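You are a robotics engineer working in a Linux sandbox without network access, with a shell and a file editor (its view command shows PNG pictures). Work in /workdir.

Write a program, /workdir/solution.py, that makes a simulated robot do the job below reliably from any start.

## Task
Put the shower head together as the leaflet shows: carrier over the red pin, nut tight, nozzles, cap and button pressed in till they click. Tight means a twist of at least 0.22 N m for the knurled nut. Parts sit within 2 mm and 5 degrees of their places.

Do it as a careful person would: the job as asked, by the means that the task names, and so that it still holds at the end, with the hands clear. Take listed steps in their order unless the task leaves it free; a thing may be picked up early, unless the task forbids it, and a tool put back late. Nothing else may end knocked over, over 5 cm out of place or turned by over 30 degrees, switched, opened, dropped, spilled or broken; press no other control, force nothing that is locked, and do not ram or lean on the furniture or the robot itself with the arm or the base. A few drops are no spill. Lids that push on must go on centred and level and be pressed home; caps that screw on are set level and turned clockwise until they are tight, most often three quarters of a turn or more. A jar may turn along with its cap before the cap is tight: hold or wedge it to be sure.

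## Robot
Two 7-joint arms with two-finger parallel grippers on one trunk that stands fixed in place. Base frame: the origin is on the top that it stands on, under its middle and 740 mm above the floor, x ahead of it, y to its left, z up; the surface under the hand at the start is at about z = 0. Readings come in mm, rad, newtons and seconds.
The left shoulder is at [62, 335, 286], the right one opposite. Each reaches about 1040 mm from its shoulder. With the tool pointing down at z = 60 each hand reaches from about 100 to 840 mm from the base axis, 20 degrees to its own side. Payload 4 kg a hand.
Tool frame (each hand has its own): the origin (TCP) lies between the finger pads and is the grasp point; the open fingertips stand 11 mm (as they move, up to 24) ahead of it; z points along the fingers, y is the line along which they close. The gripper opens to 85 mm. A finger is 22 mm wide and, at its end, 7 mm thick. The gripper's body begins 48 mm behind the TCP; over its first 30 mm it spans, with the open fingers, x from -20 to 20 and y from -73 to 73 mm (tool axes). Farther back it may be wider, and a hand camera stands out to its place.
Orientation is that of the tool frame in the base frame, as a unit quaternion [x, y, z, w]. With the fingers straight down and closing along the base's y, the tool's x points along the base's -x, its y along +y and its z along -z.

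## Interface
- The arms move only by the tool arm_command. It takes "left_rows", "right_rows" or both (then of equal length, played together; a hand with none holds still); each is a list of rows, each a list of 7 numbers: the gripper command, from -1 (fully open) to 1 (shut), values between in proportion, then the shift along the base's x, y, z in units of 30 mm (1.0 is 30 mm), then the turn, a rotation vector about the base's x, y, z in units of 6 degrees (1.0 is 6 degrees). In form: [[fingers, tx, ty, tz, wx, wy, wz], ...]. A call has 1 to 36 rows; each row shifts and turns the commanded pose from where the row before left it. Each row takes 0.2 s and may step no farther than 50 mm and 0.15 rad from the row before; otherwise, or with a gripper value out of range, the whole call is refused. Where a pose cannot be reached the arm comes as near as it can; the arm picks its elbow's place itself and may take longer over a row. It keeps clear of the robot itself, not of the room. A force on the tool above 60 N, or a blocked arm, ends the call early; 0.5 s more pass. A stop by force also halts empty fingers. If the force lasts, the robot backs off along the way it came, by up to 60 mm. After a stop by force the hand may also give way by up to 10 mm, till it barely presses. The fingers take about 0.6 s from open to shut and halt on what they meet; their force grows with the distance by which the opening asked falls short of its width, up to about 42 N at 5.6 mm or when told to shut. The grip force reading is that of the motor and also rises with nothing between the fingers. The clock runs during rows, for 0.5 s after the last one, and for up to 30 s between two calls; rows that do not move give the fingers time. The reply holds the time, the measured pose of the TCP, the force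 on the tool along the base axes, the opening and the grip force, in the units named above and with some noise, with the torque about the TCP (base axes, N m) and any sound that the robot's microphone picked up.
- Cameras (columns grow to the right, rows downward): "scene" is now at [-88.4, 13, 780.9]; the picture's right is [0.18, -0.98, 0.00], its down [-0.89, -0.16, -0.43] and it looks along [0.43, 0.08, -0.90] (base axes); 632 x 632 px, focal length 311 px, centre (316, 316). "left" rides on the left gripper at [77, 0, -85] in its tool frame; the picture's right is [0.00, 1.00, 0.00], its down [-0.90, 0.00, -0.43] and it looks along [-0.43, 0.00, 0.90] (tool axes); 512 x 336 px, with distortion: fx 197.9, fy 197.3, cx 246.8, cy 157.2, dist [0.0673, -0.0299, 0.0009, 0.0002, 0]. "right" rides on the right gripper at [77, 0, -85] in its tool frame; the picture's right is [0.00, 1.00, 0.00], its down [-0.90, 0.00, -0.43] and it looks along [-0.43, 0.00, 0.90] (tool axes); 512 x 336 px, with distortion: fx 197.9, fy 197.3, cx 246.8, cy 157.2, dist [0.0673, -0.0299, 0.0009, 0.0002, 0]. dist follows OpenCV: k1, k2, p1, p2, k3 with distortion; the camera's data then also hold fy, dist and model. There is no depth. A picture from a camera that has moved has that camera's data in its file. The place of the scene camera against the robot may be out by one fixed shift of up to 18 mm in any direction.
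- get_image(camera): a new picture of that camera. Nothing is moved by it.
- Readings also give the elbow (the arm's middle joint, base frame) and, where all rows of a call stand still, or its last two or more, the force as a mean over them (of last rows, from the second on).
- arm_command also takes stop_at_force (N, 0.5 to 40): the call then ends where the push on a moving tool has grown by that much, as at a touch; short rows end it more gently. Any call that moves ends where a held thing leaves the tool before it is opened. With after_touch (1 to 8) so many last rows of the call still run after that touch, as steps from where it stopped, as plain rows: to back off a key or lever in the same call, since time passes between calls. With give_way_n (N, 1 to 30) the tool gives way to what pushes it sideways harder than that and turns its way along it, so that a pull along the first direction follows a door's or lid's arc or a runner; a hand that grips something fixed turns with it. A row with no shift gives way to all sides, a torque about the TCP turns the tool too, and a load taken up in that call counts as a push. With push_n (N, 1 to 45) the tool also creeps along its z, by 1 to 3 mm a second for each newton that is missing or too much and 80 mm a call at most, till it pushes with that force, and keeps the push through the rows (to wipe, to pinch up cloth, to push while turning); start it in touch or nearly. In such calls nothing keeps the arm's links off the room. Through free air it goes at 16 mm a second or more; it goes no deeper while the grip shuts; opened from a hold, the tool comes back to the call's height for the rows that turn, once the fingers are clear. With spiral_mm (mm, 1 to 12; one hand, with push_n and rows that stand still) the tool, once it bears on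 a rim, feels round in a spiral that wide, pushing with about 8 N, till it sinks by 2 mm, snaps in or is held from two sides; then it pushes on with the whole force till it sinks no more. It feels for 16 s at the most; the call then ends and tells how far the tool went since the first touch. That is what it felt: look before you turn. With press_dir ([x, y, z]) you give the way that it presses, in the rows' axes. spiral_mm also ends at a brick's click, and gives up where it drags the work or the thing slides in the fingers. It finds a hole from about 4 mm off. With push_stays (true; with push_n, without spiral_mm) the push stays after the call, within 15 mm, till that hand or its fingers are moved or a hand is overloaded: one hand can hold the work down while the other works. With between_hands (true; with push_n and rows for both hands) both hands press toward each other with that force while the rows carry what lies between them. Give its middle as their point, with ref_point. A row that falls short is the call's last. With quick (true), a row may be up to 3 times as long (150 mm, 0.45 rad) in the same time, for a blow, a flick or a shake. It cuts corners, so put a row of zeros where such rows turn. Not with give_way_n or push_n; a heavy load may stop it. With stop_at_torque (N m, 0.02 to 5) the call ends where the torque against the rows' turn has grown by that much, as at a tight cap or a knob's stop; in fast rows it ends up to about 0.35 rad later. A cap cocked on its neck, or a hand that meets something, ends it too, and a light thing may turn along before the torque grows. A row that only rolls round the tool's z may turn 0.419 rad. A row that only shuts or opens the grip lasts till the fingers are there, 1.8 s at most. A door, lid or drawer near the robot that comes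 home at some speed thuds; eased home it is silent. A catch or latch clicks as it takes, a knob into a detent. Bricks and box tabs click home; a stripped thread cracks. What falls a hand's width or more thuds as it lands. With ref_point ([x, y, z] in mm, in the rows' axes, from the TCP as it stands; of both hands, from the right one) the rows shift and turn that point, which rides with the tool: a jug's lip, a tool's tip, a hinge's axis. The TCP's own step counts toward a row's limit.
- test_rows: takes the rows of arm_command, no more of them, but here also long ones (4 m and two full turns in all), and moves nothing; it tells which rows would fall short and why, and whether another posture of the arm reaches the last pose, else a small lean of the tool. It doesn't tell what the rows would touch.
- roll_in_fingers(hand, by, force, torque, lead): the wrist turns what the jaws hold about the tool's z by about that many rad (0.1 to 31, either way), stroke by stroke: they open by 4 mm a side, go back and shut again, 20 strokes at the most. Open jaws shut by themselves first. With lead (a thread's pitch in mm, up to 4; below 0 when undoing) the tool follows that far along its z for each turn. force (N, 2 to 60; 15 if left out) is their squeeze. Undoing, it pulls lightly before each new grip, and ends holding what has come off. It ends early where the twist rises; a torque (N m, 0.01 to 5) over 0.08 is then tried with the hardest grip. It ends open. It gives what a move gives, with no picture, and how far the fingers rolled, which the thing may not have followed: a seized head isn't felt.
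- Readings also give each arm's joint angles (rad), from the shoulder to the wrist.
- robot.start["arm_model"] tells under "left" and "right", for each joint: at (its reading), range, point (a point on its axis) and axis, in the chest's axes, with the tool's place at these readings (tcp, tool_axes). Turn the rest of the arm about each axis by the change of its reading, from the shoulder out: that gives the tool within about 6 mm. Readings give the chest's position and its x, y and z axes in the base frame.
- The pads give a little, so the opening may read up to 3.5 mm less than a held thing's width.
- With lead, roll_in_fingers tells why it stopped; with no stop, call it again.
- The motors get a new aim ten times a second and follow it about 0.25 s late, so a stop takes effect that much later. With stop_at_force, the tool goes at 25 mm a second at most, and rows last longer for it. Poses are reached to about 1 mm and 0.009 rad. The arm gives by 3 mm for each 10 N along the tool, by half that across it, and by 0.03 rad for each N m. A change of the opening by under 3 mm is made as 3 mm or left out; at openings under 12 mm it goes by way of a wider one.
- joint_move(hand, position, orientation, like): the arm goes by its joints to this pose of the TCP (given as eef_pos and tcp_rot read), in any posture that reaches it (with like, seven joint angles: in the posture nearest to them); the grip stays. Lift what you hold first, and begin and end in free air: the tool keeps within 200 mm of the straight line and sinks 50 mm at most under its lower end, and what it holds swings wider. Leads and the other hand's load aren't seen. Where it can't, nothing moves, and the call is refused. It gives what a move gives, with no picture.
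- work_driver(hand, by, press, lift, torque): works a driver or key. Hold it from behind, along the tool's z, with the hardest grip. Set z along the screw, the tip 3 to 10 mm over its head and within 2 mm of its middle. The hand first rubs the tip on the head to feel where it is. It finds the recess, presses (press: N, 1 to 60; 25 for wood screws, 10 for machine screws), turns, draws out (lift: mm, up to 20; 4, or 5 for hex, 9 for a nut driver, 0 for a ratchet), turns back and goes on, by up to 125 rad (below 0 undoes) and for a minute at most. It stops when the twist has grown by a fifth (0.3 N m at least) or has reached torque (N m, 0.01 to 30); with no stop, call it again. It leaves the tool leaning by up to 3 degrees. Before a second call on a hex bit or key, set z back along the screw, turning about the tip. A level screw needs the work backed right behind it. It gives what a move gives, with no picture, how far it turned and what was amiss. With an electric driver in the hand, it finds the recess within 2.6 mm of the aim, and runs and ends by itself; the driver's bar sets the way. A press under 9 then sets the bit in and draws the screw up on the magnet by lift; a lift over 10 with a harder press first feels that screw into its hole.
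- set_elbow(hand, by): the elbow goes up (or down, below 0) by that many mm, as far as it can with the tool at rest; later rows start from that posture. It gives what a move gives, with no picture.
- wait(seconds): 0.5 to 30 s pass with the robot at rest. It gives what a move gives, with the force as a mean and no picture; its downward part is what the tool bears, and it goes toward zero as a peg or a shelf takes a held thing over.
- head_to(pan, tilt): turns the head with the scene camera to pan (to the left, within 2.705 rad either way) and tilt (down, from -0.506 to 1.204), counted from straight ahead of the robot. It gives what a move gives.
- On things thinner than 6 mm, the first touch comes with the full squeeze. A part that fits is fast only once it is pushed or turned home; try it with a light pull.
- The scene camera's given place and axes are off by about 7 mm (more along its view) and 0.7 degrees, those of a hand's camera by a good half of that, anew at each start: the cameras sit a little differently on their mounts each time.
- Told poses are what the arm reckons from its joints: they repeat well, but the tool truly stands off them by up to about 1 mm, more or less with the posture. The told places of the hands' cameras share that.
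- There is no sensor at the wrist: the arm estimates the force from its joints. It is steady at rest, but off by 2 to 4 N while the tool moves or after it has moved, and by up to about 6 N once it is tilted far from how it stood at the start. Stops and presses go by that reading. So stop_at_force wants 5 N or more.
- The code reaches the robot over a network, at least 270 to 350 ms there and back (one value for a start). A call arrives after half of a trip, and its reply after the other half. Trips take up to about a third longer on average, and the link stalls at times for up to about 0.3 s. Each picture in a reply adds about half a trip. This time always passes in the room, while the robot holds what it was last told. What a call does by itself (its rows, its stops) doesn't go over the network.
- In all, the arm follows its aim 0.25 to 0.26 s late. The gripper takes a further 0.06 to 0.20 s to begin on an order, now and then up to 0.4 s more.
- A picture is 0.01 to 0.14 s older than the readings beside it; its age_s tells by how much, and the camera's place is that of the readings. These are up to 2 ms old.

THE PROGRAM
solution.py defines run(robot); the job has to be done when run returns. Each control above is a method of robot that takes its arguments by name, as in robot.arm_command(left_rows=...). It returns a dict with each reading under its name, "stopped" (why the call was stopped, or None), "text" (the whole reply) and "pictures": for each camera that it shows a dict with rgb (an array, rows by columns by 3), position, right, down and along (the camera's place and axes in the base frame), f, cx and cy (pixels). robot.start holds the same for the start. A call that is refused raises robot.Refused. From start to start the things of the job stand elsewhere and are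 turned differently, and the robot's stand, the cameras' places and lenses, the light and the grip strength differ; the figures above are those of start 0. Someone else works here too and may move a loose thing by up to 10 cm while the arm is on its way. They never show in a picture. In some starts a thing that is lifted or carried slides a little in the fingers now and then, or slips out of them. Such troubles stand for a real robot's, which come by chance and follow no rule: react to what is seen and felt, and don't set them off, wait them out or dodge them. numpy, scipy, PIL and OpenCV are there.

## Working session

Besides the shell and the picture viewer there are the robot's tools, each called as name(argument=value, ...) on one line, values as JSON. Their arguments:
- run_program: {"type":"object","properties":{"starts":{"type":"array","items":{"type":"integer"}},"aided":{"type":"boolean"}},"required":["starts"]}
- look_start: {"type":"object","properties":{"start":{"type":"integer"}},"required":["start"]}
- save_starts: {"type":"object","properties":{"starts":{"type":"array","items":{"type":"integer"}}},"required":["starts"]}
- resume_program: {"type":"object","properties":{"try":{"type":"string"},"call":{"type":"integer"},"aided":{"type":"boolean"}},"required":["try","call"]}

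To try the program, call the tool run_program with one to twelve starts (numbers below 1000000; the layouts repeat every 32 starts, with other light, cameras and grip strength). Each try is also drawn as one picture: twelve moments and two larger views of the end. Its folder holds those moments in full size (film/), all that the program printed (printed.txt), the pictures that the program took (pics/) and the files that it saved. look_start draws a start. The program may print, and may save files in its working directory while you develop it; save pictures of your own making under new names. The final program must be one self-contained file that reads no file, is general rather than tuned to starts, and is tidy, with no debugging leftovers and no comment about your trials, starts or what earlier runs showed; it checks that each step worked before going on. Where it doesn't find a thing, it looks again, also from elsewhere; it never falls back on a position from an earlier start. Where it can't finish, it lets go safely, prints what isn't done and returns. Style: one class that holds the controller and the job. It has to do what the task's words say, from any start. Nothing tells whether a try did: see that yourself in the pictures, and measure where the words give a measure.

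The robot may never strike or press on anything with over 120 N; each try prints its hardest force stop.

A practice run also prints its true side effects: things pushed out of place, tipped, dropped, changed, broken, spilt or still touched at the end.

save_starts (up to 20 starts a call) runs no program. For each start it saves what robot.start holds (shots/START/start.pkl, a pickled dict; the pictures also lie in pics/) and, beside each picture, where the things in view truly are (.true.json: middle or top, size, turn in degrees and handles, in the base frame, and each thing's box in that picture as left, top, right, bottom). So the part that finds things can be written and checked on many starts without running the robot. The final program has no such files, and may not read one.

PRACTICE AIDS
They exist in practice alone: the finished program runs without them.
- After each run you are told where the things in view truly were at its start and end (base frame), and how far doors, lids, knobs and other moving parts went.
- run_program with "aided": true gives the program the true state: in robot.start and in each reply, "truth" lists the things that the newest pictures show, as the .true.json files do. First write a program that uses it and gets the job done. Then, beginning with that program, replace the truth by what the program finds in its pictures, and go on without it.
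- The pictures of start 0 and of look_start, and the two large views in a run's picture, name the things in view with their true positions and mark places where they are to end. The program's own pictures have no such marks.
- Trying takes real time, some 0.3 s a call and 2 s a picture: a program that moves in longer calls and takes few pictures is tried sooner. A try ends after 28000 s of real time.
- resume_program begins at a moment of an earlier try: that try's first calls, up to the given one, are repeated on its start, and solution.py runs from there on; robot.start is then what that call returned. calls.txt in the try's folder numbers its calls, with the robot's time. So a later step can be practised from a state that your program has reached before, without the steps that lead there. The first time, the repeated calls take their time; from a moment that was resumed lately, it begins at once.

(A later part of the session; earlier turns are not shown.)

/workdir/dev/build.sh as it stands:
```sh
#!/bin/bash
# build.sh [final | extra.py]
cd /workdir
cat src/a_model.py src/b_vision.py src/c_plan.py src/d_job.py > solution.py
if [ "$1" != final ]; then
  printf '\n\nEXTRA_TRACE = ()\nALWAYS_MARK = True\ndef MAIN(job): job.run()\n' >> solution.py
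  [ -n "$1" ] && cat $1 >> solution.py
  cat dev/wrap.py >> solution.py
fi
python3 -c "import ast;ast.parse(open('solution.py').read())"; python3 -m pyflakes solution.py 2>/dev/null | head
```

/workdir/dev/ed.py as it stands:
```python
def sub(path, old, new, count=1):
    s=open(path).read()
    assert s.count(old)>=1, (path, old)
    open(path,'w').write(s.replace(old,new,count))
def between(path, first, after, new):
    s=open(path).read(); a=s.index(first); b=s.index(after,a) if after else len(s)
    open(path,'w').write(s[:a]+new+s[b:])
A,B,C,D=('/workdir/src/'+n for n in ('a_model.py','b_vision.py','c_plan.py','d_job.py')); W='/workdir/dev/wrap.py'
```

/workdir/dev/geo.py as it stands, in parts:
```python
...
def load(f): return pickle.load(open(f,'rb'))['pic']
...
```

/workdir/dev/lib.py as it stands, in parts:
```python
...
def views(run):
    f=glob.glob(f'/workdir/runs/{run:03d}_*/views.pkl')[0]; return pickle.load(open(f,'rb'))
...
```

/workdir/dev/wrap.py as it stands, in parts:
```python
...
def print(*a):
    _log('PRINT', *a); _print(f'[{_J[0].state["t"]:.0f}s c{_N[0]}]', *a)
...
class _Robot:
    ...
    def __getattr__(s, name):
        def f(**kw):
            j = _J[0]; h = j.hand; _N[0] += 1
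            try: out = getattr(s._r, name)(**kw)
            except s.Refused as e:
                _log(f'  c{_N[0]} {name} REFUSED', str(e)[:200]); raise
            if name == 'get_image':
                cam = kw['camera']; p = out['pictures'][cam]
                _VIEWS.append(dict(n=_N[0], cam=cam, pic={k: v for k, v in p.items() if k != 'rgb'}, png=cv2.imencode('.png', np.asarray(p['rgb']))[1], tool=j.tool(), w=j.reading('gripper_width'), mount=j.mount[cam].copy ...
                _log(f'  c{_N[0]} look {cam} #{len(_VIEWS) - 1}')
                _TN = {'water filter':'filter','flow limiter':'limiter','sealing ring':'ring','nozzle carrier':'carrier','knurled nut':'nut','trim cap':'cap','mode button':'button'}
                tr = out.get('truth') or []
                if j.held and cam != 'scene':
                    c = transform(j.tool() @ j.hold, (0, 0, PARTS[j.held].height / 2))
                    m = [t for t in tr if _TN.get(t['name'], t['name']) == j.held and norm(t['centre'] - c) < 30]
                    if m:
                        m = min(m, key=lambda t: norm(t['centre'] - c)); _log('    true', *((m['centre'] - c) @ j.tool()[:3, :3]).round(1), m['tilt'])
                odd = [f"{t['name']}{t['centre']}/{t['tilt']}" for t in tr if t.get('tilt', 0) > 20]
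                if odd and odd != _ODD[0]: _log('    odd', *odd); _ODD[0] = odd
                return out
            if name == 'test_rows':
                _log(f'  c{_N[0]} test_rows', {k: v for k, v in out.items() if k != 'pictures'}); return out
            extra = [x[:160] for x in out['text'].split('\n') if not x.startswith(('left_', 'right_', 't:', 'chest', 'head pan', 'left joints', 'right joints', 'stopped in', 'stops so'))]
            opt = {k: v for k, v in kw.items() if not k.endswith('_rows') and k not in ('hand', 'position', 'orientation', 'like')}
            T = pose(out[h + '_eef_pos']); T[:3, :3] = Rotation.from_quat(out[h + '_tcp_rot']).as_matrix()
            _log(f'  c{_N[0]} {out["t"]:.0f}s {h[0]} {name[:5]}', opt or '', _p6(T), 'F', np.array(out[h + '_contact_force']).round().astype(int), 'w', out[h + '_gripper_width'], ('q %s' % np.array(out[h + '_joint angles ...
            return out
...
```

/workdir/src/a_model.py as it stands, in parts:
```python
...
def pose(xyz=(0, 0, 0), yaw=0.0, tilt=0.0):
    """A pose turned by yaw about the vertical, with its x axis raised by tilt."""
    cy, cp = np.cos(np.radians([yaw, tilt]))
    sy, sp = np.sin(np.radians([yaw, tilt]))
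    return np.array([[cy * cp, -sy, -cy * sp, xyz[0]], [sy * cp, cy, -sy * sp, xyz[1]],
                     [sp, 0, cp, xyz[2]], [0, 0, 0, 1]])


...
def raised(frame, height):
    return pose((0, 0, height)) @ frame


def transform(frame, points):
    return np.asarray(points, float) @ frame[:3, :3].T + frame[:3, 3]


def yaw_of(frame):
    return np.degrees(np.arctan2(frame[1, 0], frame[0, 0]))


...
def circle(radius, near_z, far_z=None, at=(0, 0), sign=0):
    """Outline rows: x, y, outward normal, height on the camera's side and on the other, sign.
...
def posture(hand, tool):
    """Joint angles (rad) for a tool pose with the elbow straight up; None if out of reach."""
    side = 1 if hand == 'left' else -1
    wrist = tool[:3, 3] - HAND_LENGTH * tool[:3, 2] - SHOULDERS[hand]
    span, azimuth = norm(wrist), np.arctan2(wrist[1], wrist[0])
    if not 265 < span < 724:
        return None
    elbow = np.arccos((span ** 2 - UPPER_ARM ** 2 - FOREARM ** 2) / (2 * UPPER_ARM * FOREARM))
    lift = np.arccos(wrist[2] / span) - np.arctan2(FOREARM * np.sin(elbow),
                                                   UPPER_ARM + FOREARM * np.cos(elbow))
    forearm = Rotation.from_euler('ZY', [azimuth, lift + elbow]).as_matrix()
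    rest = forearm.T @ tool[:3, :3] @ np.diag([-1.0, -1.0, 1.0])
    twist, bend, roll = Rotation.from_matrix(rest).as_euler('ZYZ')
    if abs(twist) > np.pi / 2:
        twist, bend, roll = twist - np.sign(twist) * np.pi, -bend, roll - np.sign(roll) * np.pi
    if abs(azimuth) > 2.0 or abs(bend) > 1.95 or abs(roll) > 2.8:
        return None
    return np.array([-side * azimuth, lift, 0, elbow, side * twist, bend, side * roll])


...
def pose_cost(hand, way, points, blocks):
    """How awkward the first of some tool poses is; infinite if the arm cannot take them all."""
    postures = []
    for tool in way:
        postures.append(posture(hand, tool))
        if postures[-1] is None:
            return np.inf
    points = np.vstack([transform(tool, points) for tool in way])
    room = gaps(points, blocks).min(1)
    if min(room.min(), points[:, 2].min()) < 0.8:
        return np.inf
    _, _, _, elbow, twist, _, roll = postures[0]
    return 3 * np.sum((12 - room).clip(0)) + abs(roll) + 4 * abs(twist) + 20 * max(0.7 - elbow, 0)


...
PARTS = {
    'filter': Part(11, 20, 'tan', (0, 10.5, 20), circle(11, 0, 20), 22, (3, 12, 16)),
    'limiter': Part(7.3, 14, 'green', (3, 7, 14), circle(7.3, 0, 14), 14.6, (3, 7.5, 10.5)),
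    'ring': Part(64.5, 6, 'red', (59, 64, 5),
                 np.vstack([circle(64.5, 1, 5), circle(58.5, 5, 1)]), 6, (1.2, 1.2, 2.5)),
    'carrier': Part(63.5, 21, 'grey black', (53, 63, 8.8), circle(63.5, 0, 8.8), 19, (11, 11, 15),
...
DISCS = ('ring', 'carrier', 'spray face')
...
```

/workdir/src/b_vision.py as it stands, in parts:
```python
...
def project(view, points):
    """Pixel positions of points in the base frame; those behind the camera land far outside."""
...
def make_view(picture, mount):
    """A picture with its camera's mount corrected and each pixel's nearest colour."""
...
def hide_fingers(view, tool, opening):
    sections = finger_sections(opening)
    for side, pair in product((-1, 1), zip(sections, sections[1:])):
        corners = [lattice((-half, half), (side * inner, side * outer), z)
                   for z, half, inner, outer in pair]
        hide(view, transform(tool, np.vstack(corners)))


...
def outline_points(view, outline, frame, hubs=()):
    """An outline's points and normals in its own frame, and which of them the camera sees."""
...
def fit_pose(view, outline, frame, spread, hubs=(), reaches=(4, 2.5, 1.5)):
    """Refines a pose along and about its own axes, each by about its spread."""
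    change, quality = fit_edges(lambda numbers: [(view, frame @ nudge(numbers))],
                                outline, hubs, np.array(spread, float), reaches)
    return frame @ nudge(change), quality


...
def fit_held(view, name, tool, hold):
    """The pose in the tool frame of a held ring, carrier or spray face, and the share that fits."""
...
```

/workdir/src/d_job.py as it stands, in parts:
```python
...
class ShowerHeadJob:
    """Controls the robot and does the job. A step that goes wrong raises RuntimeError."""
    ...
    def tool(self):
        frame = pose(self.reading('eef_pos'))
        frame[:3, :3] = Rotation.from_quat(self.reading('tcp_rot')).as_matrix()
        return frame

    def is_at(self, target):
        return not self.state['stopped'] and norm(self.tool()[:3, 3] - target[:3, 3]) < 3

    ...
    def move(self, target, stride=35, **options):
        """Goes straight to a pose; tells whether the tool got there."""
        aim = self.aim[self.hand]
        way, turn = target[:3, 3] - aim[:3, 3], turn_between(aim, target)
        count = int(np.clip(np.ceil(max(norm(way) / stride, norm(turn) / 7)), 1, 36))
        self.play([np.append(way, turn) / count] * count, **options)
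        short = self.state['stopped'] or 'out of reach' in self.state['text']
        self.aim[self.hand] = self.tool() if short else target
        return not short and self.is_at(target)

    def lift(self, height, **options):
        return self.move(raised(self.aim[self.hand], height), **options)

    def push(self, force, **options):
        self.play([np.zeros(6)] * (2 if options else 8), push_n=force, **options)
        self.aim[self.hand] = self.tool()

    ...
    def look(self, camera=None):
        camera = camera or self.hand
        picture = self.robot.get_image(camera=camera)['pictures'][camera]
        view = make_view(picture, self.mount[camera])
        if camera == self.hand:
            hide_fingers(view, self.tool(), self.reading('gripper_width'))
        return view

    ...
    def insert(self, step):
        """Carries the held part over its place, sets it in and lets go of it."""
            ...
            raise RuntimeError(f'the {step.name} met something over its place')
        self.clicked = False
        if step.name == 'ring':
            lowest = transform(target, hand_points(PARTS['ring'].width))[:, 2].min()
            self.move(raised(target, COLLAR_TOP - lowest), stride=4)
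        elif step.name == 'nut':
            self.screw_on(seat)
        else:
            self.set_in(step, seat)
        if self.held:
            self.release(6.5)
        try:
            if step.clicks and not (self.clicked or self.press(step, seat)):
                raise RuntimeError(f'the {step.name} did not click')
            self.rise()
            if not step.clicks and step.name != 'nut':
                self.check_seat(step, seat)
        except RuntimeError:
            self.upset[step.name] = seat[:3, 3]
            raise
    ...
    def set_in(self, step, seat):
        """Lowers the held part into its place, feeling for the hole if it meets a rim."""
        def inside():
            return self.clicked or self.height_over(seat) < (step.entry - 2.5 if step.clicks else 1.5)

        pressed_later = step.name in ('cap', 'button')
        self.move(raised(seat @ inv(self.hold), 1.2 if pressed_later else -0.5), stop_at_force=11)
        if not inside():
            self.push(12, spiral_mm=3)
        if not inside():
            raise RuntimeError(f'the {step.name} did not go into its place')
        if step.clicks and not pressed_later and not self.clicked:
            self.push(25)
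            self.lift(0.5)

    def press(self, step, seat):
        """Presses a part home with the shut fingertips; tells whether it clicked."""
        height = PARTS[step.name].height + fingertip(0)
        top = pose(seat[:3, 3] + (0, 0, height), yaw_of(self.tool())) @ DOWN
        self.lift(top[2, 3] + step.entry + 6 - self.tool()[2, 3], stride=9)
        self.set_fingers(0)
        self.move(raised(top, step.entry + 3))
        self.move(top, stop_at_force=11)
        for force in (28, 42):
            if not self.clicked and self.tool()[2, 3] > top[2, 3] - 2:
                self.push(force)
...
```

```bash
cd /workdir && cat dev/lib.py | head -40; cat > /tmp/t.py <<'E'
import sys,pickle
sys.path.insert(0,'dev')
exec(open('src/a_model.py').read()+open('src/b_vision.py').read())
np.set_printoptions(suppress=True,precision=2,linewidth=200)
V=pickle.load(open('runs/031_start14/views.pkl','rb'))
v=V[40]
pic=dict(v['pic']);pic['rgb']=cv2.imdecode(v['png'],1)
view=make_view(pic,v['mount']);hide_fingers(view,v['tool'],v['w'])
hold=v['hold']
f0=fit_edges
def fit_edges(*a):
    n,q=f0(*a);print(n,q);return n,q
for i in range(3):
    hold,q=fit_held(view,'spray face',v['tool'],hold)
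im=cv2.resize(pic['rgb'][...,::-1],None,fx=2,fy=2,interpolation=cv2.INTER_CUBIC)
part=PARTS['spray face']
for h,c in((v['hold'],(0,0,255)),(hold,(0,255,0))):
    pts,_,seen=outline_points(view,np.vstack([part.rim,part.holes]),v['tool']@h,part.hubs)
    for p in project(view,transform(v['tool']@h,pts[seen])): cv2.circle(im,tuple((2*p+0.5).round().astype(int)),1,c,-1)
cv2.imwrite('v/a.png',im)
E
python3 /tmp/t.py
```

```text
import sys,json,pickle,time,glob,os
exec(open('/workdir/src/a_model.py').read()); exec(open('/workdir/src/b_vision.py').read()); exec(open('/workdir/src/c_plan.py').read())
np.set_printoptions(suppress=True,precision=2,linewidth=170)
TN={'water filter':'filter','flow limiter':'limiter','sealing ring':'ring','nozzle carrier':'carrier','spray face':'spray face','rain nozzle':'rain nozzle','jet nozzle':'jet nozzle','knurled nut':'nut','trim cap':'cap','mode button':'button'}
PAL=np.array([(110,160,110),(70,110,70),(0,255,0),(0,80,255),(255,140,0),(255,0,0),(140,80,20),(230,200,90),(255,255,255),(200,170,160),(120,120,120),(0,0,0),(255,0,255)],np.uint8)
def save(f,rgb): cv2.imwrite(f,np.ascontiguousarray(rgb[...,::-1]))
def grid(ims,n):
    h=max(i.shape[0] for i in ims); w=max(i.shape[1] for i in ims)
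    ims=[np.pad(i,((0,h-i.shape[0]),(0,w-i.shape[1]),(0,0))) for i in ims]
    while len(ims)%n: ims.append(np.zeros_like(ims[0]))
    return np.vstack([np.hstack(ims[i:i+n]) for i in range(0,len(ims),n)])
def up(im,k): return cv2.resize(np.ascontiguousarray(im),None,fx=k,fy=k,interpolation=cv2.INTER_CUBIC)
def toolof(rd,h):
    T=pose(rd[h+'_eef_pos']); T[:3,:3]=Rotation.from_quat(rd[h+'_tcp_rot']).as_matrix(); return T
def draw(view,pts,k=2,col=(255,0,255),im=None):
    if im is None: im=up((view.rgb*255).round().astype(np.uint8),k).copy()
    for u,v in (project(view,np.asarray(pts,float))+.5)*k-.5:
        if abs(u)<9999 and abs(v)<9999: cv2.circle(im,(int(round(u*16)),int(round(v*16))),12,col,-1,cv2.LINE_AA,4)
    return im
def views(run):
    f=glob.glob(f'/workdir/runs/{run:03d}_*/views.pkl')[0]; return pickle.load(open(f,'rb'))
def mk(d):
    p=dict(d['pic']); p['rgb']=cv2.imdecode(d['png'],1); v=make_view(p,d['mount'])
    if d['cam']!='scene': hide_fingers(v,d['tool'],d['w'])
    return v
def crop(v,im,P,half,k):
    u,w=(project(v,np.asarray(P,float))*k).astype(int); h=half*k
    im=np.pad(im,((h,h),(h,h),(0,0))); return im[max(w,0):max(w,0)+2*h,max(u,0):max(u,0)+2*h]
def tag(im,t):
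    im=np.ascontiguousarray(im); cv2.putText(im,str(t),(2,12),0,0.45,(255,255,0),1,cv2.LINE_AA); return im
def setting_of(e,V):
    if 'setting' in e: b,s,m=e['setting']; return Setting(b,s,[Thing(*t) for t in e.get('twins',[])],[Thing(*t) for t in m])
    body=V[e['idx'][0]]['body']; b=body_blocks(body)+[block(pose(),p[0],p[1],p[2]+8,radius=10) for p in e['taken']]
    if len(e['taken'])>=11: b.append(block(body,0,0,60,radius=68))
    return Setting(b,np.zeros(3),[],[])
def loose_truth(e,V):
    S=setting_of(e,V); n=e['name']
    return [t for i in e['idx'] for t in V[i]['truth'] if TN.get(t['name'])==n and np.abs(np.array(t['centre'])-e['centre'])[:2].max()<e['reach']+5 and ('nozzle' not in n or clearance(np.array([t['centre']]),S.blocks)>-4)]
[-1.78 -0.02  0.21  0.05 -0.13  5.98] 0.9235668789808917
[-0.01  0.    0.01 -0.   -0.   -0.  ] 0.9235668789808917
[-0.    0.    0.01 -0.   -0.   -0.  ] 0.9235668789808917
```

View /workdir/v/a.png

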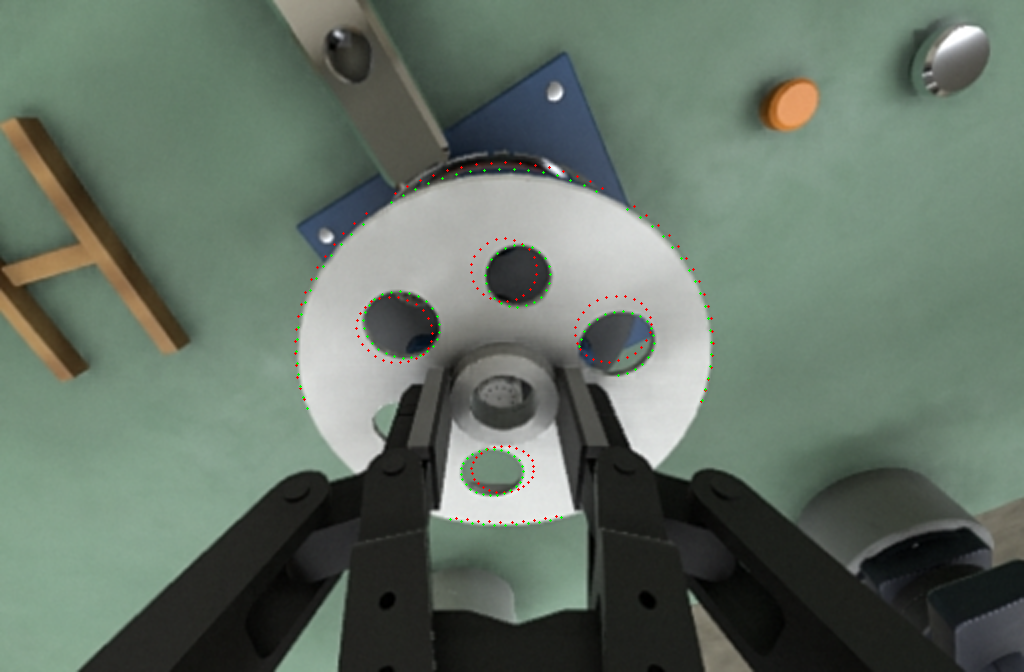

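```bash
cd /workdir && grep -n "REFUSED" runs/031_start*/log.txt | cut -c1-170 | awk -F: '{print $1}' | uniq -c; n=$(grep -n "put_down" runs/031_start8/log.txt | head -5); echo "$n"; awk '/do_step spray face/{f=1} f{print; c++} c>62{exit}' runs/031_start8/log.txt | cut -c1-210
```

```text
     12 runs/031_start8/log.txt
159:put_down
223:put_down
448:put_down
do_step spray face
pick spray face
park
  c294 512s l arm_c  [579.6   0.2 142.2 -29.7   0.1] F [ 0  0 -3] w 24.5    err [ -1.2   0.5 -17.8]
  c295 515s l joint  [500.  330.2 600.2   0.1  39.9] F [1 0 0] w 24.5 q [-0.  -0.1  0.   1.2 -0.   1.3  0. ]  
  c296 517s r arm_c  [ 500.1 -329.7  599.4   -0.1   40.2] F [0 1 0] w 48.8   
  c297 522s r joint  [868.1 -51.7 134.8  15.5  61. ] F [-2 -1  0] w 48.8 q [ 0.4  1.  -0.   1.3 -0.3 -0.3  0.3]  
  c298 look right #52
    seen spra(1001,-14) known 4
    fit [ 0.18 -1.01  0.    0.    0.    0.  ] q0.84
    fit [-0.21 -0.65  0.    0.    0.   -0.47] q0.96
  c299 525s r arm_c  [867.  -43.3 134.3  11.9  61. ] F [ 0 -1 -2] w 48.8    err [-0.2 -0.8 -0.7]
  c300 527s r arm_c  [987.4 -18.2  64.4  11.9  61. ] F [-1  0 -2] w 48.8    err [-0.1 -0.2  0.4]
  c301 530s r arm_c {'stop_at_force': 14} [987.1 -18.6  42.1  11.7  61. ] F [ 0 -1 -2] w 48.8    err [-0.4 -0.6  0.1]
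  c302 531s r arm_c  [987.4 -18.4  42.1  11.7  61. ] F [-1  0 -2] w 34.9   
  c303 533s r arm_c  [987.  -17.9  67.1  11.7  61. ] F [ 0 -1 -3] w 34.9    err [-0.5  0.1  0.1]
  c304 535s r arm_c  [866.6 -42.5 135.2  11.8  61. ] F [ 0  0 -2] w 34.9    err [-0.6  0.   0.2]
put_down
  c305 look scene #53
    arc 0.4
  c306 541s r joint  [397.5 287.9 251.   -0.8  30. ] F [ 0 -1 -3] w 34.9 q [ 1.1  0.6  0.1  1.3  0.1  0.7 -1.1]  
    arc 0.12
  c307 544s r joint  [234.9 220.4 188.7 -12.5  22.3] F [ 2  1 -1] w 34.9 q [ 1.5  0.7  0.   1.2  0.4  1.2 -1.8]  
  c308 joint_move REFUSED it found no way there; nothing moved
  c309 546s r joint  [185.4 181.2 202.8 -22.1  36. ] F [ 0  0 -2] w 34.9 q [ 1.7  0.8  0.1  1.2  0.5  1.4 -2.2]  
  c310 joint_move REFUSED it found no way there; nothing moved
  c311 548s r joint  [164.3 165.1 219.6 -29.7  44.1] F [1 0 0] w 34.9 q [ 1.8  0.8  0.1  1.2  0.6  1.6 -2.3]  
  c312 joint_move REFUSED it found no way there; nothing moved
  c313 joint_move REFUSED it found no way there; nothing moved
  c314 joint_move REFUSED it found no way there; nothing moved
  c315 joint_move REFUSED it found no way there; nothing moved
  c316 joint_move REFUSED it found no way there; nothing moved
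  c317 joint_move REFUSED it found no way there; nothing moved
  c318 joint_move REFUSED it found no way there; nothing moved
  c319 552s r joint  [154.5 145.  226.7 -35.8  47.9] F [ 0  0 -1] w 34.9 q [ 1.8  0.8  0.   1.3  0.6  1.6 -2.5]  
  c320 joint_move REFUSED it found no way there; nothing moved
  c321 553s r joint  [149.5 135.8 230.3 -39.2  50.1] F [ 0  0 -1] w 34.9 q [ 1.8  0.8  0.1  1.3  0.6  1.6 -2.5]  
  c322 joint_move REFUSED it found no way there; nothing moved
  c323 joint_move REFUSED it found no way there; nothing moved
    arc 0.25
  c324 563s r joint  [257.9  41.9 225.9  61.4  26.1] F [-1 -1 -1] w 34.9 q [ 1.1  0.7 -0.   1.3 -0.   1.7 -0. ]  
  c325 572s r joint  [391.   -0.4 135.1 152.7  61. ] F [ 1 -2 -4] w 34.9 q [ 0.3  1.1 -0.1  1.2 -0.7  1.7  2.5]  
  c326 574s r arm_c  [282.9  57.9  67.1 152.7  60.9] F [ 1 -3 -3] w 34.9    err [0.3 0.4 0. ]
  c327 575s r arm_c  [282.3  57.5  50.1 152.8  61. ] F [ 0 -3 -3] w 34.9    err [-0.3  0.   0. ]
  c328 576s r arm_c {'stop_at_force': 10} [282.6  57.6  44.1 152.4  61.1] F [-1 -4  3] w 34.9    err [-0.   0.1  2.3]
  c329 578s r arm_c  [282.6  57.6  43.9 152.3  61.2] F [ 0 -2 -2] w 47.9   
  c330 580s r arm_c  [283.   57.6  66.  152.3  61.2] F [ 1 -2 -3] w 47.9    err [ 0.4  0.1 -0.8]
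  c331 582s r arm_c  [391.7  -0.4 134.  152.3  61. ] F [-1 -1 -4] w 47.9    err [ 0.4 -0.3 -1. ]
pick spray face
  c332 583s r arm_c  [391.2   0.1 134.1 152.4  60.9] F [-1 -1 -3] w 47.9   
  c333 591s r joint  [241.1  11.4 134.8  62.3   0.1] F [ 1  0 -1] w 47.9 q [ 1.1  0.4 -0.   2.   0.   0.8 -0. ]  
  c334 look right #54
    seen spra(266,63) cap(410,33) known 4
    fit [1.23 1.09 0.   0.   0.   0.  ] q1.00
    fit [-0.   -0.05  0.    0.    0.    0.33] q1.00
  c335 593s r arm_c  [267.8  64.2 134.1  62.2   0.3] F [ 0  0 -1] w 47.9    err [ 0.3  0.1 -0.9]
  c336 594s r arm_c  [267.7  64.2  65.9  62.2   0.2] F [ 0  0 -1] w 47.9    err [ 0.2  0.1 -0.5]
  c337 596s r arm_c {'stop_at_force': 14} [267.7  63.9  43.8  62.2   0.2] F [ 0 -1 -1] w 47.9    err [ 0.2 -0.2 -0.6]
  c338 598s r arm_c  [267.8  64.1  44.1  62.2   0.2] F [ 1 -1 -1] w 34.9   
  c339 599s r arm_c  [267.4  63.6  69.5  62.3   0.1] F [ 0  0 -3] w 34.9    err [-0.1 -0.5  0.1]
  c340 601s r arm_c  [267.6  64.1 135.6  62.3   0.1] F [ 0  0 -3] w 34.9    err [0.1 0.  0.6]
insert spray face
  c341 604s r joint  [598.7  33.5 134.6  75.    0.1] F [ 0  0 -3] w 34.9 q [ 0.6  1.  -0.   0.9  0.   1.3  0.7]  
```

```bash
cd /workdir && cp -r src src_v3 && cat > /tmp/e.py <<'E'
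exec(open('dev/ed.py').read())
sub(A,"    if abs(azimuth) > 2.0 or abs(bend) > 1.95 or abs(roll) > 2.8:\n","    if not -1.6 < side * azimuth < 2.0 or abs(bend) > 1.95 or abs(roll) > 2.8:\n")
sub(A,"""    _, _, _, elbow, twist, _, roll = postures[0]
    return 3 * np.sum((12 - room).clip(0)) + abs(roll) + 4 * abs(twist) + 20 * max(0.7 - elbow, 0)
""","""    inward, _, _, elbow, twist, _, roll = postures[0]
    return (3 * np.sum((12 - room).clip(0)) + abs(roll) + 4 * abs(twist)
            + 20 * max(0.7 - elbow, 0) + 20 * max(inward - 1.3, 0))
""")
sub(D,"""        if step.clicks and not pressed_later and not self.clicked:
            self.push(25)
            self.lift(0.5)
""","""        if step.clicks and not pressed_later and not self.clicked:
            self.push(25)
            self.lift(0.5)

    def square_up(self, step, seat):
        \"\"\"Turns a seated carrier or spray face back if it has turned in the fingers.\"\"\"
        part = PARTS[step.name]
        frame, quality = fit_pose(self.look(), np.vstack([part.rim, part.holes]), seat,
                                  (2, 2, 0, 0, 0, 3), part.hubs)
        error = yaw_of(inv(seat) @ frame)
        if quality > 0.6 and 1.3 < abs(error) < 6:
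            back = seat @ pose((0, 0, 0.3), -error) @ inv(seat)
            self.move(back @ self.tool(), stop_at_force=10)
""")
sub(D,"""            self.set_in(step, seat)
        if self.held:""","""            self.set_in(step, seat)
            if step.name in DISCS:
                self.square_up(step, seat)
        if self.held:""")
E
python3 /tmp/e.py
cat > dev/x_turn.py <<'E'
_mh = ShowerHeadJob.measure_hold
def _mh2(self):
    _mh(self)
    if self.held != 'ring':
        self.hold = self.hold @ pose(yaw={'carrier': 1.6, 'spray face': -3}[self.held] * (1 if self.body['left'][1,3] > 0 else -1))
ShowerHeadJob.measure_hold = _mh2
EXTRA_TRACE = ('square_up',)
E
dev/build.sh dev/x_turn.py; awk 'length>100' src/*.py | wc -l
```

```text
10
```

run_program(starts=[14,8,5])

```text
start 14: the program ran to its end; ended at 680 s after 326 calls; force stops 0; side effects: none; picture: runs/032_start14/film.png
truly, at the start (base frame, mm): water filter middle [155.0, -60.0, 10.0], turned -16.0 degrees; flow limiter middle [395.0, 50.0, 7.0], turned 41.0 degrees; sealing ring middle [445.0, 358.0, 15.0], turned -104.0 degrees; nozzle carrier middle [227.0, 294.0, 11.0], turned -37.0 degrees; spray face middle [247.0, 531.0, 14.0], turned -129.0 degrees; rain nozzle middle [178.0, 118.0, 9.0], turned -49.0 degrees; jet nozzle middle [326.0, -274.0, 9.0], turned -143.0 degrees; rain nozzle middle [223.0, 15.0, 9.0], turned -118.0 degrees; jet nozzle middle [438.0, 44.0, 9.0], turned -79.0 degrees; rain nozzle middle [114.0, 70.0, 9.0], turned -68.0 degrees; jet nozzle middle [162.0, 64.0, 9.0], turned -31.0 degrees; knurled nut middle [438.0, -242.0, 6.0], turned -179.0 degrees; trim cap middle [306.0, -77.0, 7.0], turned 51.0 degrees; mode button middle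 [323.0, -9.0, 8.0], turned -5.0 degrees; leaflet middle [641.0, 251.0, 133.0], turned -90.0 degrees; ring rest middle [445.0, 358.0, 6.0], turned -104.0 degrees
truly, at the end (base frame, mm): nozzle carrier middle [315.0, 151.0, 57.0], turned -89.0 degrees; spray face middle [315.0, 151.0, 54.0], turned 150.0 degrees; rain nozzle middle [349.0, 172.0, 58.0], turned 57.0 degrees; jet nozzle middle [350.0, 132.0, 58.0], turned 159.0 degrees; rain nozzle middle [280.0, 170.0, 58.0], turned -177.0 degrees; jet nozzle middle [314.0, 191.0, 58.0], turned -76.0 degrees; rain nozzle middle [316.0, 111.0, 58.0], turned -123.0 degrees; jet nozzle middle [281.0, 130.0, 58.0], turned 0.0 degrees; knurled nut middle [315.0, 150.0, 74.0], turned 168.0 degrees; trim cap middle [315.0, 150.0, 82.0], turned -175.0 degrees; mode button middle [433.0, 150.0, 40.0], turned -4.0 degrees
[675s c324] The shower head is put together.
sim 680s calls 326 pics 48 cpu 25s

start 8: the program ran to its end; ended at 816 s after 419 calls; force stops 0; side effects: none; picture: runs/032_start8/film.png
truly, at the start (base frame, mm): water filter middle [494.0, -128.0, 10.0], turned -79.0 degrees; flow limiter middle [286.0, -29.0, 7.0], turned 43.0 degrees; sealing ring middle [776.0, -69.0, 15.0], turned -172.0 degrees; nozzle carrier middle [783.0, 114.0, 11.0], turned -152.0 degrees; spray face middle [1004.0, -14.0, 14.0], turned -93.0 degrees; rain nozzle middle [329.0, -4.0, 9.0], turned -91.0 degrees; jet nozzle middle [620.0, 155.0, 9.0], turned 114.0 degrees; rain nozzle middle [206.0, -45.0, 9.0], turned 163.0 degrees; jet nozzle middle [325.0, 142.0, 9.0], turned 40.0 degrees; rain nozzle middle [429.0, -22.0, 9.0], turned -56.0 degrees; jet nozzle middle [441.0, -108.0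, 9.0], turned -2.0 degrees; knurled nut middle [483.0, 149.0, 6.0], turned 63.0 degrees; trim cap middle [409.0, 36.0, 7.0], turned -19.0 degrees; mode button middle [323.0, 199.0, 8.0], turned 33.0 degrees; leaflet middle [672.0, -284.0, 133.0], turned -175.0 degrees
truly, at the end (base frame, mm): spray face middle [600.0, 34.0, 54.0], turned 60.0 degrees; rain nozzle middle [619.0, 69.0, 58.0], turned -150.0 degrees; jet nozzle middle [579.0, 69.0, 58.0], turned -126.0 degrees; rain nozzle middle [560.0, 34.0, 58.0], turned 103.0 degrees; jet nozzle middle [580.0, 0.0, 58.0], turned -19.0 degrees; rain nozzle middle [620.0, 0.0, 58.0], turned 20.0 degrees; jet nozzle middle [640.0, 35.0, 58.0], turned -2.0 degrees; knurled nut middle [600.0, 35.0, 74.0], turned 5.0 degrees; trim cap middle [600.0, 35.0, 81.0], turned -4.0 degrees; mode button middle [600.0, -83.0, 40.0], turned 1.0 degrees
[174s c76] ring: it slipped out of the fingers
[205s c95] ring: it slipped out of the fingers
[776s c392] button: the fingers did not get the button
[811s c417] The shower head is put together.
sim 816s calls 419 pics 66 cpu 38s

start 5: the program ran to its end; ended at 732 s after 352 calls; force stops 0; side effects: none; picture: runs/032_start5/film.png
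truly, at the start (base frame, mm): water filter middle [433.0, 70.0, 10.0], turned 160.0 degrees; flow limiter middle [546.0, -76.0, 7.0], turned -93.0 degrees; sealing ring middle [763.0, -105.0, 15.0], turned 180.0 degrees; nozzle carrier middle [773.0, 70.0, 11.0], turned -147.0 degrees; spray face middle [986.0, -47.0, 14.0], turned 117.0 degrees; rain nozzle middle [218.0, 78.0, 9.0], turned 111.0 degrees; jet nozzle middle [420.0, 178.0, 9.0], turned 69.0 degrees; rain nozzle middle [334.0, 132.0, 9.0], turned 100.0 degrees; jet nozzle middle [645.0, 184.0, 9.0], turned 90.0 degrees; rain nozzle middle [304.0, -54.0, 9.0], turned -119.0 degrees; jet nozzle middle [451.0, 10.0, 9.0], turned -134.0 degrees; knurled nut middle [455.0, -111.0, 6.0], turned 152.0 degrees; trim cap middle [301.0, -178.0, 7.0], turned -49.0 degrees; mode button middle [350.0, -73.0, 8.0], turned -40.0 degrees; leaflet middle [615.0, -306.0, 133.0], turned -176.0 degrees
truly, at the end (base frame, mm): sealing ring middle [599.0, 35.0, 43.0], turned 135.0 degrees; spray face middle [600.0, 35.0, 54.0], turned -180.0 degrees; rain nozzle middle [560.0, 34.0, 58.0], turned 52.0 degrees; jet nozzle middle [581.0, 0.0, 58.0], turned 9.0 degrees; rain nozzle middle [621.0, 0.0, 58.0], turned 175.0 degrees; jet nozzle middle [580.0, 69.0, 58.0], turned -149.0 degrees; rain nozzle middle [620.0, 70.0, 58.0], turned -88.0 degrees; jet nozzle middle [640.0, 35.0, 58.0], turned -133.0 degrees; knurled nut middle [600.0, 35.0, 74.0], turned -176.0 degrees; trim cap middle [600.0, 35.0, 82.0], turned -33.0 degrees; mode button middle [600.0, -83.0, 40.0], turned -38.0 degrees
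[727s c350] The shower head is put together.
sim 732s calls 352 pics 50 cpu 26s
```

```bash
cd /workdir && for s in 14 8 5; do echo == $s; grep -A6 -E "^square_up" runs/032_start$s/log.txt | grep -E "square|fit|stop_at" | cut -c1-150;  grep -A2 -E "^check_seat (carr|spray)" runs/032_start$s/log.txt | grep fit; grep -c REFUSED runs/032_start$s/log.txt; done; grep -B22 -A12 "did not get the button" runs/032_start8/log.txt | cut -c1-150
```

```text
== 14
square_up carrier
    fit [ 0.3  -0.56  0.    0.    0.   -1.48] q0.84
  c105 227s r arm_c {'stop_at_force': 10} [314.1 150.1  81.4  15.1   0.1] F [ 0 -1  1] w 19.1    err [ 0.1  0.  -0.3]
square_up spray face
    fit [-0.1   0.56  0.    0.    0.    2.83] q0.72
  c261 484s l arm_c {'stop_at_force': 10} [314.2 150.6  85.2 -29.5   0.2] F [ 1  0 -2] w 35.9    err [-0.1  0.1  0.1]
    fit [ 0.11 -0.43 -0.1  -0.49  0.24  0.13] q0.92
    fit [-0.16  0.64 -0.1  -0.19  0.17  0.34] q0.77
0
== 8
square_up carrier
    fit [ 0.5  -0.47  0.    0.    0.   -1.57] q0.80
  c186 349s l arm_c {'stop_at_force': 10} [599.5  35.1  81.8 -44.8   0.3] F [-1  0 -3] w 19.2    err [-0.2  0.2 -0.1]
square_up spray face
    fit [ 1.29 -0.54  0.    0.    0.    2.62] q0.73
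  c342 605s r arm_c {'stop_at_force': 10} [599.1  32.4  83.9  75.    0.2] F [-1 -1  0] w 34.9    err [-0.1 -0.2 -0.6]
    fit [ 0.35 -0.82 -0.94 -0.65  0.24  0.15] q0.89
    fit [ 0.54 -0.5  -0.01 -0.08  0.27  0.23] q0.78
0
== 5
square_up carrier
    fit [-0.17 -0.42  0.    0.    0.   -1.63] q0.74
  c122 248s l arm_c {'stop_at_force': 10} [598.7  35.9  81.3 -45.    0.1] F [-1  1  0] w 19.1    err [-0.1  0.1 -0.3]
square_up spray face
    fit [ 0.55 -0.94  0.    0.    0.    2.79] q0.71
  c288 526s r arm_c {'stop_at_force': 10} [599.2  34.5  85.7 -14.8   0. ] F [-1  1  0] w 34.9    err [-0.4 -0.1  0.4]
    fit [-0.26 -0.55 -0.56 -0.76  0.16 -0.13] q0.95
    fit [ 0.67 -1.14  0.21  0.08 -0.03  0.25] q0.72
8
    height_over 1.10
    height_over 1.10
  c378 755s r arm_c  [599.1  33.7 104.   29.9   0.1] F [-1 -1  0] w 36.4   
press cap
  c379 756s r arm_c  [599.   33.5 124.9  29.9   0.2] F [ 0 -1 -2] w 36.4    err [-0.  -0.2  0.5]
  c380 758s r arm_c  [598.9  33.4 124.5  29.9   0.2] F [ 0 -1 -2] w 0.0   
  c381 758s r arm_c  [598.9  33.3 121.1  29.9   0.1] F [ 0 -1 -1] w 0.0    err [-0.1 -0.4 -0.2]
  c382 760s r arm_c {'stop_at_force': 11} [599.4  33.4 112.1  29.9   0.1] F [ 0 -1  0] w 0.0    err [ 0.4 -0.3 -0. ]
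  c383 762s r arm_c {'push_n': 28} [599.4  34.  110.6  29.9   0.4] F [-8 -8 28] w 0.0   ['heard: snap']
  c384 763s r arm_c  [599.3  33.9 114.3  29.9   0.3] F [ 1 -1 -2] w 0.0    err [ -0.1  -0.1 -21.3]
do_step button
pick button
  c385 765s r arm_c  [599.4  33.7 114.   29.9   0.3] F [ 1 -1 -2] w 34.0   
  c386 767s r joint  [269.6 168.  135.4  29.9   0.3] F [ 1  0 -1] w 34.0 q [ 1.2  0.7 -0.   1.4  0.   1.  -0.7]  
  c387 look right #63
    seen butt(322,197) known 1
    fit [0.05 0.19 0.   0.   0.   0.  ] q0.88
  c388 770s r arm_c  [322.6 196.9 134.9  29.9   0.1] F [ 1 -1  0] w 34.0    err [ 0.3 -0.1 -0.1]
  c389 771s r arm_c  [322.3 196.6  51.3  29.9   0.2] F [0 0 0] w 34.0    err [ 0.  -0.4 -0.2]
  c390 773s r arm_c {'stop_at_force': 14} [322.4 196.8  29.1  29.9   0.2] F [1 0 0] w 34.0    err [ 0.1 -0.2 -0.4]
  c391 774s r arm_c  [322.3 196.8  29.3  29.9   0.2] F [1 0 0] w 0.0   
  c392 776s r arm_c  [322.3 196.8  29.3  29.9   0.2] F [1 0 0] w 34.0   
PRINT button: the fingers did not get the button
recover
  c393 777s r arm_c  [322.  196.7  54.   29.9   0.2] F [ 1 -1 -1] w 34.0    err [-0.3 -0.3 -0.5]
  c394 778s r arm_c  [322.3 196.9 135.1  29.9   0.2] F [ 0 -1 -2] w 34.0    err [ 0.  -0.1  0.1]
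pick button
  c395 781s r joint  [292.3 145.8 135.1  59.7   0.4] F [ 0  0 -1] w 34.0 q [ 1.1  0.7 -0.   1.5  0.   1.  -0.1]  
  c396 look right #64
    seen butt(304,140) known 1
    fit [0.2  0.78 0.   0.   0.   0.  ] q0.71
  c397 783s r joint  [274.2  88.6 135.5  59.8   0.4] F [ 1 -1 -2] w 34.0 q [ 1.1  0.6 -0.   1.7  0.   0.9 -0.1]  
  c398 look right #65
    seen butt(304,141) known 1
    fit [0.39 0.1  0.   0.   0.   0.  ] q0.75
```

```bash
cd /workdir && awk '/put_down/{f=1} f{print; c++} c>24{exit}' runs/032_start5/log.txt | cut -c1-170
```

```text
put_down
  c98 look scene #22
  c99 217s l joint  [528.6 276.9 134.9  -6.6   7.9] F [0 1 1] w 19.1 q [ 0.1  0.5 -0.   1.8  0.   0.7 -0. ]  
  c100 218s l arm_c  [539.  275.6  62.4  -6.6   7.9] F [-1  0  0] w 19.1    err [ 0.6 -0.1 -0. ]
  c101 220s l arm_c  [538.1 275.7  45.1  -6.5   7.8] F [-1  1  1] w 19.1    err [-0.3  0.  -0.3]
  c102 221s l arm_c {'stop_at_force': 10} [538.6 276.1  37.5  -6.6   7.9] F [-1  0  2] w 19.1    err [0.2 0.4 0.4]
  c103 222s l arm_c  [538.5 276.   37.5  -6.6   7.9] F [-2  0  2] w 32.0   
  c104 224s l arm_c  [538.4 275.7  62.4  -6.6   7.9] F [-1  1  1] w 32.0    err [-0.   0.   0.3]
  c105 225s l arm_c  [528.3 277.  135.6  -6.6   7.9] F [-1  0  1] w 32.0    err [0.1 0.2 0.6]
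pick carrier
  c106 226s l arm_c  [528.6 276.8 134.7  -6.6   7.9] F [-2  0  1] w 32.0   
  c107 228s l joint  [480.9 282.3 135.4  -6.5   0.3] F [1 1 0] w 32.0 q [ 0.1  0.5 -0.   1.8  0.   0.8 -0. ]  
  c108 look left #23
    seen carr(541,275) jet (418,178) known 11
    fit [-0.56  1.4   0.    0.    0.    0.  ] q0.88
    fit [-0.48 -0.33  0.    0.    0.   -0.25] q0.89
  c109 230s l arm_c  [540.7 275.7 134.8  -6.2   0.2] F [0 1 1] w 32.0    err [ 0.4 -0.4 -0.2]
  c110 232s l arm_c  [540.3 276.2  56.9  -6.1   0.1] F [-2 -2  0] w 32.0    err [-0.   0.1 -0.7]
  c111 233s l arm_c {'stop_at_force': 14} [539.8 276.   35.2  -6.1   0.1] F [0 2 0] w 32.0    err [-0.5 -0.1 -0.4]
  c112 234s l arm_c  [539.8 276.   35.3  -6.    0.1] F [-1  2  0] w 19.1   
  c113 236s l arm_c  [540.1 276.3  60.8  -6.1   0.1] F [-2 -1  0] w 19.1    err [-0.2  0.2  0.2]
  c114 237s l arm_c  [539.7 276.1 134.5  -6.1   0.1] F [-2 -1 -1] w 19.1    err [-0.6 -0.  -0.5]
insert carrier
  c115 240s l joint  [599.   35.7 134.9 -45.2   0.1] F [-1  0 -1] w 19.1 q [ 0.5  0.9  0.   1.1 -0.   1.2  0.3]  
measure_hold
```

```bash
cd /workdir && n=$(grep -n REFUSED runs/032_start5/log.txt | head -1 | cut -d: -f1); sed -n "$((n-8)),$((n+26))p" runs/032_start5/log.txt | cut -c1-170
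```

```text
  c249 464s r arm_c  [973.6 -49.7  65.4  11.9  54.6] F [ 0  4 -1] w 49.0    err [-0.2 -0.1 -0.2]
  c250 466s r arm_c {'stop_at_force': 14} [972.8 -49.6  43.8  12.1  54.7] F [-1  2  0] w 49.0    err [-1.  -0.   0.2]
  c251 468s r arm_c  [972.9 -49.9  44.   11.9  54.7] F [-1  1  0] w 34.9   
  c252 469s r arm_c  [973.3 -50.3  68.7  11.9  54.7] F [ 0  1 -1] w 34.9    err [-0.5 -0.7  0.1]
  c253 472s r arm_c  [884.2 -67.6 133.9  11.9  54.6] F [ 0  2 -3] w 34.9    err [-0.3  1.  -1.1]
put_down
  c254 look scene #41
    arc 0.4
  c255 joint_move REFUSED it found no way there; nothing moved
    arc 0.25
  c256 joint_move REFUSED it found no way there; nothing moved
    arc 0.4
  c257 joint_move REFUSED it found no way there; nothing moved
    arc 0.25
  c258 joint_move REFUSED it found no way there; nothing moved
    arc 0.25
  c259 joint_move REFUSED it found no way there; nothing moved
    arc 0.25
  c260 joint_move REFUSED it found no way there; nothing moved
    arc 0.25
  c261 joint_move REFUSED it found no way there; nothing moved
    arc 0.25
  c262 joint_move REFUSED it found no way there; nothing moved
    arc 0.12
  c263 480s r joint  [733.8  95.2 216.1  97.2  56.2] F [ 0  3 -1] w 34.9 q [ 0.3  0.9  0.1  1.2 -1.3  0.8  2. ]  
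  c264 484s r joint  [469.1  -3.3 135.6 139.8  54.1] F [-1  2  0] w 34.9 q [ 0.2  1.1 -0.1  1.1 -0.7  1.6  2.4]  
  c265 485s r arm_c  [399.7  54.8  69.3 139.9  54.1] F [0 3 0] w 34.9    err [-0.3 -0.1  0.3]
  c266 487s r arm_c  [399.9  55.5  51.9 139.9  54.1] F [0 2 0] w 34.9    err [-0.1  0.6 -0.1]
  c267 488s r arm_c {'stop_at_force': 10} [400.1  55.6  44.2 139.8  54.2] F [0 2 1] w 34.9    err [0.1 0.7 0.5]
  c268 489s r arm_c  [400.1  55.6  44.1 139.8  54.2] F [0 2 0] w 47.9   
  c269 491s r arm_c  [399.9  55.2  68.4 139.8  54.2] F [-1  2  0] w 47.9    err [-0.1  0.3 -0.3]
  c270 493s r arm_c  [470.1  -4.1 135.1 139.7  54.2] F [-1  3  1] w 47.9    err [ 0.1 -0.4  0.1]
pick spray face
  c271 494s r arm_c  [469.7  -3.7 134.8 139.7  54.2] F [-1  4  1] w 47.9   
  c272 502s r joint  [351.5  17.4 135.   50.2   0.1] F [0 0 0] w 47.9 q [ 0.9  0.5  0.   1.7 -0.   0.9  0. ]  
```

```bash
cd /workdir && cat > /tmp/e.py <<'E'
exec(open('dev/ed.py').read())
sub(D,"""        self.aim[self.hand] = self.tool() if short else target
        return not short and self.is_at(target)

    def lift(self, height, **options):
        return self.move(raised(self.aim[self.hand], height), **options)
""","""        there = not short and self.is_at(target)
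        self.aim[self.hand] = target if there else self.tool()
        return there

    def lift(self, height, **options):
        \"\"\"Goes straight up or down. After a push, the arm falls short at the first go upward.\"\"\"
        target = raised(self.aim[self.hand], height)
        if not self.move(target, **options) and height > 0 and not self.state['stopped']:
            self.move(target, **options)
""")
sub('dev/wrap.py',"""REFUSED', str(e)[:200]); raise""","""REFUSED', str(e)[:200], np.array(kw.get('position', 0)), np.array(kw.get('like', 0)).round(2).tolist()); raise""")
E
python3 /tmp/e.py; grep -n "self.lift" src/d_job.py; sed -n 1,12p runs/032_start5/calls.txt | cut -c1-200; grep -n -E "^ ?25[0-6]" runs/032_start5/calls.txt | cut -c1-250;  grep -n "REFUSED" -B3 runs/032_start5/log.txt | head -3; grep -E "c24[0-9] .* joint" runs/032_start5/log.txt
```

```text
123:            self.lift(25, stride=9)
133:        self.lift(200)
204:            self.lift(max(380 - self.tool()[2, 3], 0))
490:            self.lift(1.5)
588:            self.lift(0.5)
604:        self.lift(top[2, 3] + step.entry + 6 - self.tool()[2, 3], stride=9)
631:        self.lift(-4.5, stop_at_force=10)
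1 1.1 s arm_command
2 2.3 s arm_command
3 10.9 s joint_move
4 19.0 s joint_move
5 19.3 s get_image
6 23.7 s joint_move
7 24.1 s get_image
8 32.5 s joint_move
9 32.9 s get_image
10 37.9 s joint_move
11 38.2 s get_image
12 43.1 s joint_move
250:250 465.9 s arm_command
251:251 467.9 s arm_command
252:252 469.4 s arm_command
253:253 471.8 s arm_command
254:254 472.1 s get_image
255:255 480.3 s joint_move
256:256 483.7 s joint_move
377-put_down
378-  c254 look scene #41
379-    arc 0.4
  c244 453s l joint  [499.4 330.  600.1  -0.   39.8] F [-4  0  1] w 24.8 q [ 0.  -0.1  0.   1.2 -0.   1.3  0. ]  
  c246 460s r joint  [885.9 -74.  134.9  14.7  54.1] F [ 0  2 -1] w 49.0 q [ 0.3  1.   0.   1.2 -1.3 -0.   1.3]  
```

```bash
cd /workdir && dev/build.sh
```

```text
(no output)
```

run_program(starts=[5])

```text
start 5: the program ran to its end; ended at 725 s after 341 calls; force stops 0; side effects: none; picture: runs/033_start5/film.png
truly, at the start (base frame, mm): water filter middle [433.0, 70.0, 10.0], turned 160.0 degrees; flow limiter middle [546.0, -76.0, 7.0], turned -93.0 degrees; sealing ring middle [763.0, -105.0, 15.0], turned 180.0 degrees; nozzle carrier middle [773.0, 70.0, 11.0], turned -147.0 degrees; spray face middle [986.0, -47.0, 14.0], turned 117.0 degrees; rain nozzle middle [218.0, 78.0, 9.0], turned 111.0 degrees; jet nozzle middle [420.0, 178.0, 9.0], turned 69.0 degrees; rain nozzle middle [334.0, 132.0, 9.0], turned 100.0 degrees; jet nozzle middle [645.0, 184.0, 9.0], turned 90.0 degrees; rain nozzle middle [304.0, -54.0, 9.0], turned -119.0 degrees; jet nozzle middle [451.0, 10.0, 9.0], turned -134.0 degrees; knurled nut middle [455.0, -111.0, 6.0], turned 152.0 degrees; trim cap middle [301.0, -178.0, 7.0], turned -49.0 degrees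; mode button middle [350.0, -73.0, 8.0], turned -40.0 degrees; leaflet middle [615.0, -306.0, 133.0], turned -176.0 degrees
truly, at the end (base frame, mm): sealing ring middle [599.0, 35.0, 43.0], turned 135.0 degrees; spray face middle [599.0, 34.0, 54.0], turned -180.0 degrees; rain nozzle middle [560.0, 34.0, 58.0], turned 51.0 degrees; jet nozzle middle [580.0, 0.0, 58.0], turned 8.0 degrees; rain nozzle middle [620.0, 0.0, 58.0], turned 175.0 degrees; jet nozzle middle [640.0, 35.0, 58.0], turned 90.0 degrees; rain nozzle middle [619.0, 69.0, 58.0], turned -88.0 degrees; jet nozzle middle [579.0, 69.0, 58.0], turned -14.0 degrees; knurled nut middle [600.0, 35.0, 74.0], turned 127.0 degrees; trim cap middle [600.0, 35.0, 82.0], turned -49.0 degrees; mode button middle [600.0, -83.0, 40.0], turned -37.0 degrees
[721s c340] The shower head is put together.
sim 725s calls 341 pics 49 cpu 25s
```

```bash
cd /workdir && grep -A14 -m1 -B3 REFUSED runs/033_start5/log.txt | cut -c1-200; grep -A9 "^press cap" runs/033_start5/log.txt | cut -c1-150
```

```text
(no output)
```

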